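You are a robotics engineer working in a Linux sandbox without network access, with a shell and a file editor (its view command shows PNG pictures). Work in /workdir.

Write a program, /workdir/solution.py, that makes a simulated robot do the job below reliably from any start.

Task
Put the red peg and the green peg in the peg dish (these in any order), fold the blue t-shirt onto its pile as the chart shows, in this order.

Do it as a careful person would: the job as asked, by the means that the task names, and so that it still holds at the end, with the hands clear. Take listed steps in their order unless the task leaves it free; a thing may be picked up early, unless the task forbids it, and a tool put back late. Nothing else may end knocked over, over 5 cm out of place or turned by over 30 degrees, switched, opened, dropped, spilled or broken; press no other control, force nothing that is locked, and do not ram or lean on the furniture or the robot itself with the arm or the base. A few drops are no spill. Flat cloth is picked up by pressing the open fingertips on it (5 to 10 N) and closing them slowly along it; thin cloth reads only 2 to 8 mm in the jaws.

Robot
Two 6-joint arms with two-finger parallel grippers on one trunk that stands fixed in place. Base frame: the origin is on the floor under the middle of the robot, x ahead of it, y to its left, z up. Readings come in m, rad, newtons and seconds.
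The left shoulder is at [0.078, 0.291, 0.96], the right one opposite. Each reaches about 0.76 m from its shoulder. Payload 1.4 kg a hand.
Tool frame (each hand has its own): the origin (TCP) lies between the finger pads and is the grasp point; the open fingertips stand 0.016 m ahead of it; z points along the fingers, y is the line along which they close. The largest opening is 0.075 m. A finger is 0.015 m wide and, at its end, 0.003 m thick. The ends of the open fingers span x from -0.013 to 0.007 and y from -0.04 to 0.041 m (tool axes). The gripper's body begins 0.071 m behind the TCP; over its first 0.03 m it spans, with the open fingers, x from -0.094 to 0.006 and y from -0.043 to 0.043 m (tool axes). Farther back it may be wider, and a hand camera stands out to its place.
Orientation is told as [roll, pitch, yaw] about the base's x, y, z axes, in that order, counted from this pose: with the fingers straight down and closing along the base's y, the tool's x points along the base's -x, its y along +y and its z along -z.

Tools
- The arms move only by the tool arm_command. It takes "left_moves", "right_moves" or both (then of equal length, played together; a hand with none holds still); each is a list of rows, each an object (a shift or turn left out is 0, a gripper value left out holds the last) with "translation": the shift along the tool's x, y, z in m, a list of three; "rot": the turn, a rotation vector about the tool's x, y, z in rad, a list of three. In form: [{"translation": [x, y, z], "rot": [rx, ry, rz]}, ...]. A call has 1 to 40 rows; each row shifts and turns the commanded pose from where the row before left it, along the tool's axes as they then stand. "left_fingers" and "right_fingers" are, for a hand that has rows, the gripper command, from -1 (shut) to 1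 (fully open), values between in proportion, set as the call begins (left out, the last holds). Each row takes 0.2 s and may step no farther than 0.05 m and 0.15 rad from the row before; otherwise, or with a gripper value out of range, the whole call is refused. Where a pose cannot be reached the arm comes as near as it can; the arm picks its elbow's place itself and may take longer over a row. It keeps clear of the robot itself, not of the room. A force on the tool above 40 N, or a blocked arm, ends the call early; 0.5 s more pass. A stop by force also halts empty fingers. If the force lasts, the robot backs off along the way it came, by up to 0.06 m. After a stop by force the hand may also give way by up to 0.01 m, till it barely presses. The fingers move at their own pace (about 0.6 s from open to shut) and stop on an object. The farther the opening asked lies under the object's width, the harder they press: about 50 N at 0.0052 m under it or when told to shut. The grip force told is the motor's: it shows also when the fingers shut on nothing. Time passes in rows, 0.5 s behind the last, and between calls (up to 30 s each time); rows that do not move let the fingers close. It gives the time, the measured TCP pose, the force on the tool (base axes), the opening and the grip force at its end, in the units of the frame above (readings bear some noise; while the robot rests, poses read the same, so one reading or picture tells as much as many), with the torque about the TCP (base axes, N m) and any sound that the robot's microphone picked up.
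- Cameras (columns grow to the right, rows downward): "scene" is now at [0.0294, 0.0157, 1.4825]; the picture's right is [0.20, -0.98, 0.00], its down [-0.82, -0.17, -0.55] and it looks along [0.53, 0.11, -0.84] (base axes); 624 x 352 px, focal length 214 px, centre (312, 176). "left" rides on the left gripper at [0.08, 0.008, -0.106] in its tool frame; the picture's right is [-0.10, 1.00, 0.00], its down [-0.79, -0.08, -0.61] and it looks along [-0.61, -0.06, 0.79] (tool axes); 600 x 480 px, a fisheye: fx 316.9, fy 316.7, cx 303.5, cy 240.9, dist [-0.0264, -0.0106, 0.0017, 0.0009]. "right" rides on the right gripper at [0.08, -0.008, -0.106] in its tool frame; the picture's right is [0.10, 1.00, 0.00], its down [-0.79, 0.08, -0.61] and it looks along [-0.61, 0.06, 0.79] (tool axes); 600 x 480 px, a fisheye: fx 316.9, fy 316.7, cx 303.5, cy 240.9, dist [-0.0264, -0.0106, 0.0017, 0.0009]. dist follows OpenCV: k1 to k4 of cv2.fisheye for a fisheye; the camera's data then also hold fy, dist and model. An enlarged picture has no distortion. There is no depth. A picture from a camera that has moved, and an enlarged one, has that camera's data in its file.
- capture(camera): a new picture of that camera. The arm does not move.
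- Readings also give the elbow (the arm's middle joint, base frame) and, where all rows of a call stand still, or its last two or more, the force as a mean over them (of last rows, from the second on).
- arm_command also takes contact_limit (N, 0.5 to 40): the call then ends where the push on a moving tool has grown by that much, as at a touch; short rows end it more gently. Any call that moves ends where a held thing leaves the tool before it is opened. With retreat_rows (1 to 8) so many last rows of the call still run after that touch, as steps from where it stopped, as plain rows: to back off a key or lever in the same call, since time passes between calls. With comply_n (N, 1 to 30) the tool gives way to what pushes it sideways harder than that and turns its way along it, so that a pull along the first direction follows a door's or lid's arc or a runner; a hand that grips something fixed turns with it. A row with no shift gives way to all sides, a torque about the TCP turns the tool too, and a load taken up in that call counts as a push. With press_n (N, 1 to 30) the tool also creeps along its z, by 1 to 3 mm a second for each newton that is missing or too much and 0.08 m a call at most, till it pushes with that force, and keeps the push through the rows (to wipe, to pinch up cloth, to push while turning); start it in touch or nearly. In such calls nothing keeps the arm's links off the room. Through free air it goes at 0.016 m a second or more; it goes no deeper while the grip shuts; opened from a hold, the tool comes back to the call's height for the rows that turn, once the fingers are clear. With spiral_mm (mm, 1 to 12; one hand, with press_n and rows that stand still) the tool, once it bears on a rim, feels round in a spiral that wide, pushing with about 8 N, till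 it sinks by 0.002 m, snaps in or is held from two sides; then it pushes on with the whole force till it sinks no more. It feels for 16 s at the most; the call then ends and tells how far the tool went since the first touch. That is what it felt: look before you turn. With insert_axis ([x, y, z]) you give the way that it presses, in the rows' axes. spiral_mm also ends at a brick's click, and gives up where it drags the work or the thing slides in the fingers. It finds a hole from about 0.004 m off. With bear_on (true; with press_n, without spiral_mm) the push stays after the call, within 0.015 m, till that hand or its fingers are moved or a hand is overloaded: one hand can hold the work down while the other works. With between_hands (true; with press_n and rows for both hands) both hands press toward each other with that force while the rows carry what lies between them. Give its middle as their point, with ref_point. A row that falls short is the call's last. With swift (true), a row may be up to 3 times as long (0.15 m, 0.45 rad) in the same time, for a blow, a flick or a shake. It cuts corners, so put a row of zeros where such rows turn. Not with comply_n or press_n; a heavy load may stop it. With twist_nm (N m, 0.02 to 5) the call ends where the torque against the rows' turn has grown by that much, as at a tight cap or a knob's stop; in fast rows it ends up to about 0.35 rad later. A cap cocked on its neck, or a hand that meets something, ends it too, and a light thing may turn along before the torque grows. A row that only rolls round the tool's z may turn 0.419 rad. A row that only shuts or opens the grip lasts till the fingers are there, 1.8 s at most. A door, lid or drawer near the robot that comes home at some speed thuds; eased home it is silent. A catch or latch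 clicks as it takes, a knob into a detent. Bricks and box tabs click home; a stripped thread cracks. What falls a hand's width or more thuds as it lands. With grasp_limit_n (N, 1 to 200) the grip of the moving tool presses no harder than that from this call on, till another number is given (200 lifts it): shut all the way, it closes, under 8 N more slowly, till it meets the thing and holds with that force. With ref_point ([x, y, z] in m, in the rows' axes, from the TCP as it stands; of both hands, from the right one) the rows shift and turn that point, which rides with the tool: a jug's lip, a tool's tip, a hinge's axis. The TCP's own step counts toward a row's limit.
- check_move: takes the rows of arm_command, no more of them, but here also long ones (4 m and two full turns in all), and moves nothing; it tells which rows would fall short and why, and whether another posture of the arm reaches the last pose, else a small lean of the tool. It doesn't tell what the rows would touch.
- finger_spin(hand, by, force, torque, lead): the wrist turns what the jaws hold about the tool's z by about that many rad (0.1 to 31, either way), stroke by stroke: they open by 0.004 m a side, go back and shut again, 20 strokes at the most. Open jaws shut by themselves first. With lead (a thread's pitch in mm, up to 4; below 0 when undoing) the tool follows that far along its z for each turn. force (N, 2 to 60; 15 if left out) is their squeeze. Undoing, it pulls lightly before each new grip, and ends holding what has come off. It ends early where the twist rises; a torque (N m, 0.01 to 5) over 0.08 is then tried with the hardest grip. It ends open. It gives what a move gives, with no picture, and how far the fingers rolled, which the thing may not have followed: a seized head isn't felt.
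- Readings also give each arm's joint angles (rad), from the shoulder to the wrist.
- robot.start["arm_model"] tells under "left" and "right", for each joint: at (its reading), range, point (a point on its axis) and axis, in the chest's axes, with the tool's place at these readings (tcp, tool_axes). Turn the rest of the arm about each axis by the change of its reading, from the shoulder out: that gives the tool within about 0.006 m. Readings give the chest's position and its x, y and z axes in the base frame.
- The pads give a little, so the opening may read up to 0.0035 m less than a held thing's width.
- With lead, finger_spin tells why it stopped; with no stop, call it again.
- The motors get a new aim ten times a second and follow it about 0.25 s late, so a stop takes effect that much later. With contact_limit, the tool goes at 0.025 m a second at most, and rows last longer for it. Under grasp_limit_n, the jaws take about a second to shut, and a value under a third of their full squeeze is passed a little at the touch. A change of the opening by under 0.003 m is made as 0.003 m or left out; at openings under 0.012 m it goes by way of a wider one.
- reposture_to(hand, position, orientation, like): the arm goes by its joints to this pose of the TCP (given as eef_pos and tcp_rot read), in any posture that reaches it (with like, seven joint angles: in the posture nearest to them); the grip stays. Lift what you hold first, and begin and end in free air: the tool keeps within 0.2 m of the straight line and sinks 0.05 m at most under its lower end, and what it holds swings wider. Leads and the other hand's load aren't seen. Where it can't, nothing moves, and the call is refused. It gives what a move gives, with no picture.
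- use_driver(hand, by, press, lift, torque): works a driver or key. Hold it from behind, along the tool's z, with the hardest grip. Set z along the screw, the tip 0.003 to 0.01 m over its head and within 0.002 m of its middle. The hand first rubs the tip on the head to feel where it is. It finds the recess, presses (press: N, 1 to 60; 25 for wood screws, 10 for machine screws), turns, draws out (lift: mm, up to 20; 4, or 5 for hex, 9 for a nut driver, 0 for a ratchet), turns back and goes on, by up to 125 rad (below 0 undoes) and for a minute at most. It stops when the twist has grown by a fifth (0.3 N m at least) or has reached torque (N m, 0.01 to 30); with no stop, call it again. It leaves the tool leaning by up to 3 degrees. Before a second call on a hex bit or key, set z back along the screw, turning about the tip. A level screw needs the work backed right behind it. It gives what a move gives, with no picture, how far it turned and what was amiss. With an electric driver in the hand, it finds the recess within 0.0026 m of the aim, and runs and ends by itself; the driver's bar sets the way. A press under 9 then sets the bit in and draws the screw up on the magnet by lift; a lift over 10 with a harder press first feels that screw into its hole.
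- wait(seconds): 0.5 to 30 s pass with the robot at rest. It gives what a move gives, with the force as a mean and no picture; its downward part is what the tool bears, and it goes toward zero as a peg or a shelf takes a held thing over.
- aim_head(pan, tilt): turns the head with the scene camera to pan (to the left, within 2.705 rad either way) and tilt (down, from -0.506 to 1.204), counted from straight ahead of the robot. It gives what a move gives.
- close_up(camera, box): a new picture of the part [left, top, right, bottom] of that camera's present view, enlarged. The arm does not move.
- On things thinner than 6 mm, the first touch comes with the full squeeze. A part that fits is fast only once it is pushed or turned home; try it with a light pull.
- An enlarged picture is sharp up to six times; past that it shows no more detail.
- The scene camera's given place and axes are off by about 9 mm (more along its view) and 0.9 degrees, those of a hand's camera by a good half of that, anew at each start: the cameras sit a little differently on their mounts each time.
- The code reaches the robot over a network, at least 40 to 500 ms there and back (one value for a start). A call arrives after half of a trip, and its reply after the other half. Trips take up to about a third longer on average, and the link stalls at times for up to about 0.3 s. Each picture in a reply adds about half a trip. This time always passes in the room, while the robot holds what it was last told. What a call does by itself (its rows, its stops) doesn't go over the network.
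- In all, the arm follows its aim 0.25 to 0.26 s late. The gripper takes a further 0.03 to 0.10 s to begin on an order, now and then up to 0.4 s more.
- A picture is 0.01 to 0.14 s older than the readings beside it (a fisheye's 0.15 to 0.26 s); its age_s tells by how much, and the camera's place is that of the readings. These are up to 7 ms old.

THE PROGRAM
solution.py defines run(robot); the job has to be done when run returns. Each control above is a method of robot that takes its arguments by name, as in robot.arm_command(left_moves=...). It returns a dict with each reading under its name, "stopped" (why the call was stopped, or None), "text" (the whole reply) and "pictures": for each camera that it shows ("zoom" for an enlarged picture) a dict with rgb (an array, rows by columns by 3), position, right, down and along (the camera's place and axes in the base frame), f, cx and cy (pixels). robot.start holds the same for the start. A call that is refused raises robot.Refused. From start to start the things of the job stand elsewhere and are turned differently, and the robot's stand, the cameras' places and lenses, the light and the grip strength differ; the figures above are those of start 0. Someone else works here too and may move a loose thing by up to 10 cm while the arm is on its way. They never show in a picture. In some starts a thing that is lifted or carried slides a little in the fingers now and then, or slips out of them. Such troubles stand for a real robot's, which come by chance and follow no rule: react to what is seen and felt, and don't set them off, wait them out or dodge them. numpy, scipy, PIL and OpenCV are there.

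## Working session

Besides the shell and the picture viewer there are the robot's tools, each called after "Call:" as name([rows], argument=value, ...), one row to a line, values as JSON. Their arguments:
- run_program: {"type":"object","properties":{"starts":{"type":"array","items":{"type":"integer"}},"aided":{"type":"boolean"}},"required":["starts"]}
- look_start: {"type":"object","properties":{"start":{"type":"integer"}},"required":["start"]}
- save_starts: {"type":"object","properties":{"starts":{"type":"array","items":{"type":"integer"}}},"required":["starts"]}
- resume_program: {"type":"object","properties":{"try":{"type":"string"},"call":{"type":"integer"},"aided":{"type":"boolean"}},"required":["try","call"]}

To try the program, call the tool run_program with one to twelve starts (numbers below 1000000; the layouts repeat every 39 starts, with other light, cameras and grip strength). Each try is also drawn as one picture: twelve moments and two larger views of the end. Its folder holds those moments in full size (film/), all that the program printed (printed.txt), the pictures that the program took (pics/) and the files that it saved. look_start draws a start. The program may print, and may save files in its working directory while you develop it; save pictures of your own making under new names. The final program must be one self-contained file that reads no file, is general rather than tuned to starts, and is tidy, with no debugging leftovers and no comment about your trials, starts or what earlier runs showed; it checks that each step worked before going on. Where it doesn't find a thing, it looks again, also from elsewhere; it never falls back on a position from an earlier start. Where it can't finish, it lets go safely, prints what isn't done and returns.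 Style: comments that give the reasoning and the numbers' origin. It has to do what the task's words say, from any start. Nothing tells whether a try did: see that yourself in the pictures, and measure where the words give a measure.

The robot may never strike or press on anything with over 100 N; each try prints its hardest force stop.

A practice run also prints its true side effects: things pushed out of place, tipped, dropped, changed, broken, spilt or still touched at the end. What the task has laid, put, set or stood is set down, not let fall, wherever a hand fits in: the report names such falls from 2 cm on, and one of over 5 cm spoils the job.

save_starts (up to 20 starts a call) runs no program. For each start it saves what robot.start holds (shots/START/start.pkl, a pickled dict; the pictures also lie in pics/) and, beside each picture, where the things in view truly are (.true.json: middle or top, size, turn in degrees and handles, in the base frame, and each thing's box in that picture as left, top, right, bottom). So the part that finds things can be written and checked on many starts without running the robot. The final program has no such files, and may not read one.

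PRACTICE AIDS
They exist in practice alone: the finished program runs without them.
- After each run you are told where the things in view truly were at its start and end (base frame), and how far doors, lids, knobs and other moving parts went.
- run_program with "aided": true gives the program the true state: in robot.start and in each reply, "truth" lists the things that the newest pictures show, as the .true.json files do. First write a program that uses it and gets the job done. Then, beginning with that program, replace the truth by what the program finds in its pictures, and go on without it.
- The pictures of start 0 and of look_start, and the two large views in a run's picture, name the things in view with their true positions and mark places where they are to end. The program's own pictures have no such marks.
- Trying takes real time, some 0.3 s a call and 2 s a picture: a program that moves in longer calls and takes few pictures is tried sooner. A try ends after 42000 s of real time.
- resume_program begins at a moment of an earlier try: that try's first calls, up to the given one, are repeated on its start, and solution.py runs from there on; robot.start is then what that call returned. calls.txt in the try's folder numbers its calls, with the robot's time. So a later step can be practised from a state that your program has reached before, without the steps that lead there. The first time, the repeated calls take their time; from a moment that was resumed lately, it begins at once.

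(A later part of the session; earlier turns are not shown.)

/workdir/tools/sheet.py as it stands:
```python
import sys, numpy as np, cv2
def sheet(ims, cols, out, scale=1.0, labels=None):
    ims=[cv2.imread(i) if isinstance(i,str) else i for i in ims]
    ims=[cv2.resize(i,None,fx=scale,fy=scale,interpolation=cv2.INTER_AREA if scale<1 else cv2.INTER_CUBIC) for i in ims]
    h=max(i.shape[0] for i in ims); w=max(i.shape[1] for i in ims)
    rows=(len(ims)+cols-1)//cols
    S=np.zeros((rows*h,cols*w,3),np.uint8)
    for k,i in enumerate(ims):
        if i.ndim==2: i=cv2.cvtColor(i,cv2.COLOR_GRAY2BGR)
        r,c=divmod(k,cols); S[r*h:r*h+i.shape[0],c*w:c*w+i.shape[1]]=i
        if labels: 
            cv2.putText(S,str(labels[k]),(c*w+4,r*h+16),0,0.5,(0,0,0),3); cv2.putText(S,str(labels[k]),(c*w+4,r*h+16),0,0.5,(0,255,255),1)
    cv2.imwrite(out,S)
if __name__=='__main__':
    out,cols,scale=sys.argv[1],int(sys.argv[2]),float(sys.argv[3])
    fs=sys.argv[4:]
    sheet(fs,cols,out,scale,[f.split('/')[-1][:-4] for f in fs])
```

View /workdir/view/a.png

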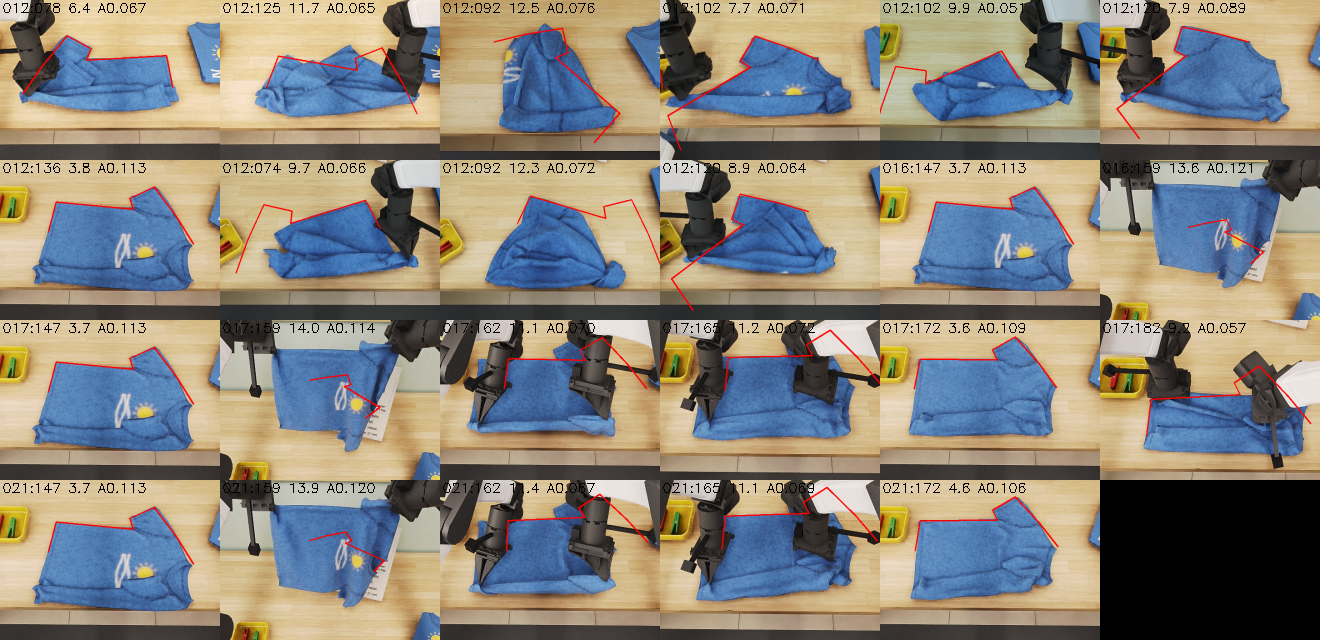

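```bash
cd /workdir; ls; wc -l p/*.py tools/*.py e*.py; cat build.sh emu.sh rep.sh; cat p/a_head.py p/b_kin.py
```

```text
build.sh
e.py
e1.py
e2.py
e3.py
e4.py
emu.sh
p
pics
rep.sh
runs
shots
sim
solution.py
src
start0
tools
view
    49 p/a_head.py
    82 p/b_kin.py
   170 p/c_plan.py
   193 p/d_see.py
   179 p/e_arms.py
   135 p/f_pegs.py
   142 p/f_push.py
   135 p/g_cloth.py
   365 p/h_fold.py
    32 tools/coll.py
    46 tools/dev.py
    26 tools/fake.py
    22 tools/gapfit.py
    32 tools/gapfit2.py
    17 tools/held.py
     8 tools/load.py
    20 tools/mklay.py
    16 tools/prog.py
    17 tools/sheet.py
    22 tools/stiff.py
    68 e.py
    44 e1.py
    15 e2.py
    23 e3.py
    45 e4.py
  1903 total
#!/bin/bash
# development build: parts + dev aids + experiment
cd /workdir; cat p/[a-y]_*.py tools/dev.py ${1:-e.py} > solution.py
#!/bin/bash
# two at a time
cd /workdir; export OMP_NUM_THREADS=1 OPENBLAS_NUM_THREADS=1; cp solution.py /tmp/sol_$$.py; export SOL=/tmp/sol_$$.py
printf '%s\n' "$@" | xargs -P2 -n1 python sim/emu.py 2>&1
#!/bin/bash
# rep.sh dir... : sheet of zooms + key notes
cd /workdir; F=""; for d in "$@"; do [ -d $d/pics ] && F="$F $(ls $d/pics/*zoom.png)" || F="$F $(ls $d/*zoom.png)"; echo "== $d"; grep -h "spread:\|SLIP\|# box\|# stage\|DONE\|corners apart\|print share\|# hung" $d/log.txt | grep -v "note(" | sed 's/   # //' | tr '\n' '|' | cut -c1-${W:-1500}; echo; done
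python tools/sheet.py view/a.png ${C:-6} ${S:-0.45} $F
"""Put two pegs in their dish, then fold a crumpled t-shirt onto its pile."""
import contextlib
import itertools

import cv2
import numpy as np
from scipy import ndimage
from scipy.spatial.transform import Rotation

TABLE = 0.74                       # height of the table top, m
UP = np.array([0.0, 0.0, 1.0])
HANDS = ('left', 'right')
LEFT, RIGHT = 0, 1


class Trouble(Exception):
    """A step that could not be done."""


def length(v):
    return np.sqrt(np.einsum('...i,...i', v, v))


def unit(v):
    return v / (length(v)[..., None] + 1e-12)


def heading(angle):
    return np.stack([np.cos(angle), np.sin(angle)], -1)


def bearing(v):
    return np.arctan2(v[..., 1], v[..., 0])


def across(v):
    """The level vector v turned a quarter to the left."""
    return np.stack([-v[..., 1], v[..., 0]], -1)


def wrap(angle, period=2 * np.pi):
    return (angle + period / 2) % period - period / 2


def at_height(xy, z):
    xy = np.asarray(xy)[..., :2]
    return np.concatenate([xy, np.broadcast_to(z, xy.shape[:-1])[..., None]], -1)


# ---------------------------------------------------------------- kinematics
# The lengths and ranges are those of robot.start["arm_model"], in closed form: a waist,
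# three parallel pitch joints, a sideways lean and a roll whose axis misses the TCP.
SIDE = np.array([1.0, -1.0])
WAIST = np.array([[0.06, 0.3, 0.96], [0.06, -0.3, 0.96]])
SHOULDER, UPPER_ARM, FOREARM, WRIST, ELBOW_ZERO = 0.02, 0.264, 0.2523, 0.0739, 0.2401
WRIST_TO_TCP = np.array([0.044, 0.0, 0.1664])
# The ranges less 0.06 rad for corrections; the elbow also stays 0.3 rad short of straight.
JOINT_MIN = np.array([-2.52, -1.47, ELBOW_ZERO + 0.3, -1.47, 0.1, -2.0])
JOINT_MAX = np.array([2.95, 2.0, 2.99, 1.47, 3.04, 2.0])
STIFFNESS = np.array([80.0, 80.0, 80.0, 10.0, 10.0, 10.0])    # N m/rad, torque over lag
DOWN = np.diag([-1.0, 1.0, -1.0])                              # tool axes at roll = pitch = yaw = 0
TIP = 0.016                                                    # fingertips ahead of the TCP
FULL_OPENING = 0.075
# Balls (x, y, z, radius in tool axes) that cover fingers, body, wrist and hand camera.
TOOL_BALLS = np.array(
    [[0, 0, 0, 0.014], [-0.008, 0, -0.025, 0.025], [-0.025, 0, -0.05, 0.035]]
    + [[x, y, -0.085, 0.022] for x in (-0.078, -0.044, -0.01) for y in (-0.028, 0.028)]
    + [[-0.044, 0, -0.125, 0.034], [-0.044, 0, -0.166, 0.038],
       [0.08, 0, -0.106, 0.018], [0.035, 0, -0.12, 0.018]])
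FOREARM_BALLS = np.linspace(0, 1, 5)[:, None]
RADII = np.r_[TOOL_BALLS[:, 3], np.full(len(FOREARM_BALLS), 0.04)]


def forward(hand, q):
    """TCP, tool axes and ball centres for joint angles; hand may be an array of hands."""
    side = SIDE[hand][..., None]
    waist, shoulder, elbow, pitch, lean, roll = np.moveaxis(q, -1, 0)[..., None]
    out = at_height(heading(-(side * waist)[..., 0]), 0.0)

    def link(angle):
        return np.sin(angle) * out + np.cos(angle) * UP

    pitch, lean, roll = shoulder + elbow + pitch, side * (lean - np.pi / 2), -side * roll
    first = WAIST[hand] + SHOULDER * out + UPPER_ARM * link(shoulder)
    forearm = FOREARM * link(shoulder + elbow - ELBOW_ZERO)
    ahead, aside, back = link(pitch), at_height(across(out), 0.0), link(pitch + np.pi / 2)
    z = np.cos(lean) * ahead + np.sin(lean) * aside
    y = np.cos(lean) * aside - np.sin(lean) * ahead
    axes = np.stack([np.cos(roll) * back + np.sin(roll) * y,
                     np.cos(roll) * y - np.sin(roll) * back, z], -1)
    tcp = first + forearm + WRIST * ahead + axes @ WRIST_TO_TCP
    balls = np.concatenate([tcp[..., None, :] + TOOL_BALLS[:, :3] @ np.swapaxes(axes, -1, -2),
                            first[..., None, :] + FOREARM_BALLS * forearm[..., None, :]], -2)
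    return tcp, axes, balls


def inverse(hand, tcp, axes):
    """Joint angles for tool poses; a pose beyond reach gives a straight elbow."""
    side, wrist = SIDE[hand], tcp - axes @ WRIST_TO_TCP - WAIST[hand]
    azimuth, x, z = bearing(wrist), axes[..., 0], axes[..., 2]
    out = at_height(heading(azimuth), 0.0)
    pitch = wrap(np.arctan2(np.sum(z * out, -1), z[..., 2]) - 2.0) + 2.0
    lean = np.arcsin(np.clip(np.sum(z * np.cross(UP, out), -1), -1, 1))
    back = np.cos(pitch)[..., None] * out - np.sin(pitch)[..., None] * UP
    roll = np.arctan2(np.sum(x * np.cross(z, back), -1), np.sum(x * back, -1))
    far = length(wrist[..., :2]) - SHOULDER - WRIST * np.sin(pitch)
    high = wrist[..., 2] - WRIST * np.cos(pitch)
    bend = np.arccos(np.clip((far ** 2 + high ** 2 - UPPER_ARM ** 2 - FOREARM ** 2)
                             / (2 * UPPER_ARM * FOREARM), -1, 1))
    shoulder = np.arctan2(far, high) - np.arctan2(FOREARM * np.sin(bend),
                                                  UPPER_ARM + FOREARM * np.cos(bend))
    elbow = bend + ELBOW_ZERO
    return np.stack([-side * azimuth, shoulder, elbow, pitch - shoulder - elbow,
                     np.pi / 2 + side * lean, -side * roll], -1)


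def tool_axes(yaw, tilt):
    """Fingers down, closing across the direction yaw, their tips tilted toward it."""
    yaw, tilt = np.broadcast_arrays(yaw, tilt)
    toward = at_height(heading(yaw), 0.0)
    y = np.cross(UP, toward)
    z = np.sin(tilt)[..., None] * toward - np.cos(tilt)[..., None] * UP
    return np.stack([np.cross(y, z), y, z], -1)


def pressing(hand, q, force):
    """The joint command that makes the soft arm at q push straight down with that force."""
    probes = forward(hand, q + 1e-4 * np.vstack([np.zeros(6), np.eye(6)]))[0][:, 2]
    return q - force * (probes[1:] - probes[0]) / 1e-4 / STIFFNESS
```

```bash
cd /workdir; cat p/c_plan.py
```

```text
# ---------------------------------------------------------------- maps and motion planning
CELL = 0.002                                     # side of a map cell, m
MAP_ORIGIN, MAP_SHAPE = np.array([-0.1, -0.9]), (550, 900)     # rows along x, columns along y
MAP_POINTS = MAP_ORIGIN + CELL * np.stack(np.indices(MAP_SHAPE), -1)
# The trunk's shoulder plate, with the 0.017 m that the robot itself keeps from it.
PLATE = np.array([[-0.3, -0.427, 0.853], [0.174, 0.427, 0.912]])
MARGIN = 0.012                                   # covers the arms' lag and reading errors
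# The robot keeps its arms apart as if the balls were this much larger, the wrist's most of all.
WIDE_RADII = RADII + np.r_[np.full(10, 0.008), 0.035, 0.008, 0.008, np.full(len(FOREARM_BALLS), 0.02)]
BOTH = np.array([LEFT, RIGHT])


def sample(field, xy):
    cells = np.moveaxis((np.asarray(xy)[..., :2] - MAP_ORIGIN) / CELL, -1, 0)
    flat = ndimage.map_coordinates(field, cells.reshape(2, -1), float, order=1, mode='nearest')
    return flat.reshape(cells.shape[1:])


def distance_to(mask):
    """Distance of each map cell from a region, below zero inside it."""
    outside, inside = (cv2.distanceTransform(m.astype(np.uint8), cv2.DIST_L2, 5)
                       for m in (mask == 0, mask != 0))
    return np.clip((outside - inside) * CELL, -1, 1)


def box_distance(excess):
    return length(np.maximum(excess, 0)) + np.minimum(excess.max(-1), 0)


class Room:
    """What the arms keep clear of: table, trunk, and named blocks that stand on the table."""

    def __init__(self):
        self.blocks = {}

    def put(self, name, mask, top):
        self.blocks[name] = (distance_to(mask), top)

    def clearance(self, balls):
        """Free space round each ball; the two finger balls may touch the table."""
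        free = box_distance(np.abs(balls - PLATE.mean(0)) - np.ptp(PLATE, axis=0) / 2)
        free[..., 2:] = np.minimum(free[..., 2:], balls[..., 2:, 2] - TABLE)
        for field, top in self.blocks.values():
            excess = np.stack([sample(field, balls), balls[..., 2] - top], -1)
            free = np.minimum(free, box_distance(excess))
        return free - RADII


def arm_gaps(a, b):
    """Free space between each ball of one arm and each of the other."""
    square = (np.sum(a * a, -1)[..., :, None] + np.sum(b * b, -1)[..., None, :]
              - 2 * a @ np.swapaxes(b, -1, -2))
    return np.sqrt(np.maximum(square, 0)) - WIDE_RADII[:, None] - WIDE_RADII


def refine(room, path, fixed, points, axes, pull, twist):
    """Bend a joint path (steps, hands, joints) toward wanted TCPs and axes (Gauss-Newton).

    pull and twist weigh the points and axes; what is marked fixed stays. The weights put
    joint ranges and clearance first, then the points, the axes and smoothness. Returns the
    path and its worst fault in metres: a point missed, or a ball far inside the margin.
    """
    steps = len(path)
    loose = np.repeat(~fixed.ravel(), 6)
    change = np.diff(np.eye(steps), axis=0)
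    smooth = np.kron(0.03 ** 2 * change.T @ change, np.diag([1, 1, 1, 0.4, 0.4, 0.3] * 2))
    probes = 1e-4 * np.vstack([np.zeros(12), np.eye(12)]).reshape(13, 1, 2, 6)

    def errors(q):
        tcp, now, balls = forward(BOTH, q)
        gaps = arm_gaps(balls[..., 0, :, :], balls[..., 1, :, :])
        free = np.minimum(room.clearance(balls), np.stack([gaps.min(-1), gaps.min(-2)], -2))
        turn = (now - axes) * twist[..., None, None]
        return np.concatenate([pull[..., None] * (tcp - points), 2 * np.minimum(free - MARGIN, 0),
                               turn[..., 1], turn[..., 2],
                               2 * (q - np.clip(q, JOINT_MIN, JOINT_MAX))], -1)

    def cost(q):
        return np.sum(errors(q) ** 2) + q.ravel() @ smooth @ q.ravel()

    worst, damping = cost(path), 1e-3
    for _ in range(30):
        error = errors(path + probes).reshape(13, steps, -1)
        slope = np.moveaxis(error[1:] - error[0], 0, 1) / 1e-4
        normal = smooth.copy()
        for k, block in enumerate(slope @ np.swapaxes(slope, 1, 2)):
            normal[12 * k:12 * k + 12, 12 * k:12 * k + 12] += block
        descent = -(slope @ error[0][..., None]).ravel() - smooth @ path.ravel()
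        normal, before = normal[np.ix_(loose, loose)], worst
        for _ in range(7):
            trial = path.copy()
            trial.reshape(-1)[loose] += np.linalg.solve(normal + damping * np.eye(len(normal)),
                                                        descent[loose])
            if (value := cost(trial)) < worst:
                path, worst, damping = trial, value, damping / 4
                break
            damping = damping * 6 + 1e-5
        if before - worst < 0.003 * before:
            break
    path = np.where(fixed[..., None], path, np.clip(path, JOINT_MIN - 0.02, JOINT_MAX + 0.02))
    error = errors(path)
    fault = np.maximum(length(error[..., :3]) * (pull >= 1),
                       -error[..., 3:3 + len(RADII)].min(-1) / 2)
    return path, np.max(fault * ~fixed)


def plan_transit(room, start, goals, height=TABLE + 0.13):
    """A path to joint goals {hand: q} that climbs steeply and crosses above the heap."""
    end = np.array([goals.get(hand, start[hand]) for hand in BOTH])
    share = 0.5 - 0.5 * np.cos(np.linspace(0, np.pi, 14))
    path = start + share[:, None, None] * (end - start)
    points, axes, _ = forward(BOTH, path)
    ramps = [points[k, :, 2] + 3 * length((points - points[k])[..., :2]) for k in (0, -1)]
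    points[..., 2] = np.maximum(points[..., 2], np.minimum(height, np.minimum(*ramps)))
    fixed = np.tile([hand not in goals for hand in BOTH], (len(path), 1))
    fixed[[0, -1]] = True
    weights = np.ones(fixed.shape)
    return refine(room, path, fixed, points, axes, 0.2 * weights, 0.01 * weights)


def plan_carry(room, start, tracks, turns=None, twist=0.012):
    """A path on which TCPs follow {hand: points} and keep their axes, or take on {hand: axes}."""
    steps = 1 + len(next(iter(tracks.values())))
    path = np.tile(start, (steps, 1, 1))
    points, axes, _ = forward(BOTH, path)
    fixed = np.ones((steps, 2), bool)
    for hand, track in tracks.items():
        points[1:, hand], fixed[1:, hand] = track, False
    for hand, end in (turns or {}).items():
        if end.ndim == 2:
            turn = Rotation.from_matrix(end @ axes[0, hand].T).as_rotvec()
            end = Rotation.from_rotvec(np.linspace(0 * turn, turn, steps)[1:]).as_matrix() @ axes[0, hand]
        axes[1:, hand] = end
    weights = np.ones(fixed.shape)
    return refine(room, path, fixed, points, axes, weights, twist * weights)


def grips(room, hand, point, closing, slack, max_tilt, spin=0.0, lean=0.0):
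    """Poses with both fingertips level at a point, best first: their costs and joints.

    closing is the wanted direction of the jaws' travel, and slack how far it may be off;
    spin is how far the last joint will have to turn afterwards, and lean lowers the
    finger that is on the side toward which closing points.
    """
    off, flip, tilt = (a.ravel() for a in np.meshgrid(
        np.linspace(-1, 1, 15), (-0.5 * np.pi, 0.5 * np.pi), np.linspace(-1, 1, 13) * max_tilt))
    axes = tool_axes(closing + off * slack + flip, tilt)
    axes = Rotation.from_rotvec(lean * at_height(across(heading(closing)), 0.0)).as_matrix() @ axes
    tcp = point - TIP * axes[..., 2] + 0.007 * np.abs(np.sin(tilt))[:, None] * UP
    q = inverse(hand, np.stack([tcp, tcp + 0.04 * UP]), axes)
    spare = np.minimum(q - JOINT_MIN, JOINT_MAX - q).min((0, 2))
    free = room.clearance(forward(hand, q[0])[2]).min(-1)
    roll = np.maximum(np.abs(q[0, :, 5]), np.abs(q[0, :, 5] + spin))
    cost = (0.5 * off ** 2 + 4 * tilt ** 2 + 0.05 * roll ** 2 + 3 * np.maximum(roll - JOINT_MAX[5], 0)
            + 2 * np.maximum(0.15 - spare, 0) + 30 * np.maximum(2 * MARGIN - free, 0))
    order = [k for k in np.argsort(cost) if spare[k] > 0 and free[k] > MARGIN / 2]
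    return cost[order], q[0, order]


def best_pair(left, right):
    """The cheapest two grips, one of each hand, that keep the arms apart: cost and joints."""
    if not (len(left[0]) and len(right[0])):
        return np.inf, None
    (cost_l, q_l), (cost_r, q_r) = ([a[::len(a) // 50 + 1] for a in g] for g in (left, right))
    gap = arm_gaps(forward(LEFT, q_l)[2][:, None], forward(RIGHT, q_r)[2]).min((-1, -2))
    cost = np.where(gap > 0, cost_l[:, None] + cost_r + 20 * np.maximum(0.03 - gap, 0), np.inf)
    i, j = np.unravel_index(np.argmin(cost), cost.shape)
    return cost[i, j], {LEFT: q_l[i], RIGHT: q_r[j]}
```

```bash
cd /workdir; cat p/d_see.py
```

```text
# ---------------------------------------------------------------- seeing
class View:
    """One picture: its geometry, and the colour classes of its pixels."""

    def __init__(self, picture):
        self.rgb = np.asarray(picture['rgb'])
        self.position = np.array(picture['position'], float)
        self.axes = np.array([picture[k] for k in ('right', 'down', 'along')], float)
        self.focal = np.array([picture['f'], picture.get('fy', picture['f'])])
        self.centre = np.array([picture['cx'], picture['cy']])
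        self.fisheye = picture['dist'] if picture.get('model') == 'fisheye' else None
        # Logarithms of colour ratios do not change with shade; the 6 calms dark pixels.
        red, green, blue = np.moveaxis(
            np.log(cv2.GaussianBlur(self.rgb.astype(np.float32), (0, 0), 0.7) + 6), -1, 0)
        r, b = red - green, blue - green
        self.warmth, self.light = r - b, np.maximum(np.maximum(red, green), blue)
        self.vivid = np.abs(r)
        # Wood reads r = 0 to 0.2 and b = -0.1 to -0.4; each limit is about half way to a thing.
        lit = self.light > np.log(30)
        self.red = lit & (r + 0.5 * b > 0.25) & (r > 0.35)
        self.green = lit & (r < -0.12) & (b < -0.2) & (r + b < -0.5)
        self.yellow = lit & (b < -0.9) & (np.abs(r - 0.1) < 0.3)
        self.blue = lit & (b - r > 0.42) & (b > 0.08)
        # The printed sun is paler than the dish, but has blue all round it.
        within_blue = ndimage.binary_fill_holes(ndimage.binary_dilation(self.blue, iterations=2))
        self.sun = within_blue & (b < -0.55) & (np.abs(r - 0.1) < 0.3)

    def _radius(self, angle):
        if self.fisheye is None:
            return np.tan(np.minimum(angle, 1.5))
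        return angle * np.polyval(np.r_[self.fisheye[::-1], 1], angle ** 2)

    def pixels(self, points):
        local = (points - self.position) @ self.axes.T
        off_axis = length(local[..., :2]) + 1e-9
        scale = self._radius(np.arctan2(off_axis, local[..., 2])) / off_axis
        return self.centre + self.focal * local[..., :2] * scale[..., None]

    def rays(self, pixels):
        offset = (np.asarray(pixels, float) - self.centre) / self.focal
        table = np.linspace(0, 1.4, 400)
        angle = np.interp(length(offset), self._radius(table), table)
        return at_height(unit(offset) * np.sin(angle)[..., None], np.cos(angle)) @ self.axes

    def cast(self, pixels, z):
        """Where the pixels' rays meet the level z."""
        rays = self.rays(pixels)
        return (self.position + rays * (z - self.position[2]) / np.minimum(rays[..., 2:], -0.02))[..., :2]

    def on_level(self, z, *images, points=MAP_POINTS):
        """Pixel images laid out as maps, as if all they show lay at the level z."""
        where = np.clip(self.pixels(at_height(points, z)), -9, 9999).astype(np.float32)
        maps = [cv2.remap(image.astype(np.float32), where, None, cv2.INTER_LINEAR) for image in images]
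        return [m > 0.5 if image.dtype == bool else m for m, image in zip(maps, images)]


def disc(radius):
    return cv2.getStructuringElement(cv2.MORPH_ELLIPSE, (2 * round(radius / CELL) + 1,) * 2)


def grown(mask, by):
    """A map region grown by some metres, or shrunk if they are below zero."""
    return (cv2.dilate if by > 0 else cv2.erode)(mask.astype(np.uint8), disc(abs(by))) > 0


def area(mask):
    return np.count_nonzero(mask) * CELL ** 2


def parts(mask, least):
    """The connected parts of a map region that cover at least some square metres, largest first."""
    _, labels, facts, _ = cv2.connectedComponentsWithStats(mask.astype(np.uint8))
    sizes = facts[1:, cv2.CC_STAT_AREA] * CELL ** 2
    return [labels == k + 1 for k in np.argsort(-sizes) if sizes[k] >= least]


def outline(mask):
    """The outer border of a region's largest part, anticlockwise, in metres."""
    borders = cv2.findContours(mask.astype(np.uint8), cv2.RETR_EXTERNAL, cv2.CHAIN_APPROX_NONE)[0]
    return MAP_ORIGIN + CELL * max(borders, key=cv2.contourArea)[:, 0, ::-1]


def polygon(corners):
    cells = np.round(16 * (np.asarray(corners) - MAP_ORIGIN) / CELL).astype(np.int32)
    return cv2.fillPoly(np.zeros(MAP_SHAPE, np.uint8), [cells[:, ::-1]], 1, shift=4) > 0


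def hull(mask):
    return polygon(cv2.convexHull(MAP_POINTS[mask].astype(np.float32))[:, 0])


def rectangle(mask):
    """Middle, size (short, long) and direction of the long side of the least box round a region."""
    middle, size, degrees = cv2.minAreaRect(MAP_POINTS[mask].astype(np.float32))
    return np.array(middle), np.sort(size), np.radians(degrees + 90 * (size[0] < size[1]))


def box_of(mask, up):
    """Middle, direction, width and length of a boxy region that lies within 0.35 rad of a direction.

    The outermost 2 % at each side do not count, so that a small tip does not move the box.
    """
    ups = heading(bearing(up) + np.linspace(-0.35, 0.35, 71))
    axes = np.stack([across(ups), ups], 1)
    low, high = np.percentile(axes @ MAP_POINTS[mask].T, [2, 98], axis=-1)
    best = np.argmin(ndimage.uniform_filter1d(np.prod(high - low, -1), 7))
    return (low + high)[best] / 2 @ axes[best], ups[best], *(high - low)[best] / 0.96


def straight_side(mask, outward):
    """A point on the longest straight piece of a region's border that faces about outward,
    that piece's own normal, and its length."""
    border = outline(mask)
    normals = -across(unit(np.roll(border, -5, 0) - np.roll(border, 5, 0)))
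    border = border[(normals @ outward > 0.85) & ((border - MAP_POINTS[mask].mean(0)) @ outward > 0)]
    if len(border) < 10:
        return MAP_POINTS[mask].mean(0), outward, 0.0
    reach = heading(bearing(outward) + np.linspace(-0.3, 0.3, 41)) @ border.T
    on_line = (np.abs(reach[:, ::3, None] - reach[:, None]) < 0.004).reshape(-1, len(border))
    points = border[on_line[np.argmax(on_line.sum(1))]]
    normal = np.linalg.eigh(np.cov(points.T))[1][:, 0]
    normal *= np.sign(normal @ outward)
    return points.mean(0) + CELL / 2 * normal, normal, len(points) * CELL


def cloth_map(view, z=TABLE):
    """Map of the blue cloth, with its print: all that is less warm than wood between blue."""
    blue, warmth, light = view.on_level(z, view.blue, view.warmth, view.light)
    blue = grown(grown(blue, -0.002), 0.002)
    closed = grown(grown(blue, 0.016), -0.016)
    ring = grown(closed, 0.03) & ~closed & (light > np.log(90))
    if not ring.any():
        return blue
    pale = (warmth < np.median(warmth[ring]) - 0.2) & (light > np.log(90))
    return ndimage.binary_fill_holes(blue | closed & pale)


def find_front(view, things):
    """Map of how far each cell lies behind the table's front edge.

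    The edge is the longest straight step from dim to bright that has all things behind it.
    If none shows, the table reaches under the trunk.
    """
    light = cv2.GaussianBlur(view.on_level(TABLE, view.light)[0], (0, 0), 2)
    seen = ~grown((light < np.log(85)) | things, 0.014) & (length(MAP_POINTS - [0.3, 0]) < 0.65)
    slope = np.stack(np.gradient(light), -1)
    seen &= length(slope) > 0.008
    points, slope, held = MAP_POINTS[seen], unit(slope[seen]), MAP_POINTS[things][::20]
    best = (0.3 * 0.004 / CELL ** 2, heading(0.0), 0.1)      # an edge shows for 0.3 m at least
    for inward in heading(np.radians(np.arange(-70, 70, 0.5))):
        along = slope @ inward
        votes, steps = np.histogram(points @ inward, 200, (-0.2, 0.6),
                                    weights=np.sign(along) * (np.abs(along) > 0.95))
        votes = np.convolve(votes, [0.25, 0.5, 0.25], 'same') * (steps[1:] < np.min(held @ inward) + 0.02)
        if votes.max() > best[0]:
            best = (votes.max(), inward, steps[np.argmax(votes) + 1])
    return MAP_POINTS @ best[1] - best[2]


def find_chart(view, things, depth):
    """Map of the chart, which stands on the table and is less warm in colour than the wood."""
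    warmth, light = (cv2.medianBlur(m, 5) for m in view.on_level(TABLE, view.warmth, view.light))
    ring = grown(things, 0.05) & ~grown(things, 0.025) & (depth > 0.02) & (light > np.log(90))
    pale = ((warmth < np.median(warmth[ring]) - 0.12) & (light > np.median(light[ring]) - 0.3)
            & (np.abs(depth - 0.47) < 0.27) & ~grown(things, 0.01) & (length(MAP_POINTS) < 1.0))
    writing = np.abs(cv2.Laplacian(light, cv2.CV_32F))
    found = parts(grown(grown(pale, 0.008), -0.028), 0.004)
    if not found:
        return np.zeros(MAP_SHAPE, bool)
    return hull(grown(max(found, key=lambda part: writing[part].sum()), 0.022))


def find_cloths(view):
    """Maps of the broad blue things within reach, from left to right."""
    blue = cloth_map(view) & (length(MAP_POINTS - [0.1, 0]) < 0.85)
    cores = parts(grown(blue, -0.024), 0.0005)
    found = [grown(core, 0.04) & blue for core in cores if length(MAP_POINTS[core].mean(0)) < 0.85]
    return sorted(found, key=lambda part: -MAP_POINTS[part][:, 1].mean())


def dish_map(view, z):
    """Map of the yellow dish as if it lay at the level z; empty if it does not show."""
    yellow = grown(grown(view.on_level(z, view.yellow)[0], 0.006), -0.006)
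    found = parts(yellow & (length(MAP_POINTS) < 1.0), 0.006)
    return hull(found[0]) if found else np.zeros(MAP_SHAPE, bool)


def find_dish(view):
    """Map of the yellow dish at the height of its rim, or None."""
    dish = dish_map(view, TABLE + 0.025)
    return dish if dish.any() else None
```

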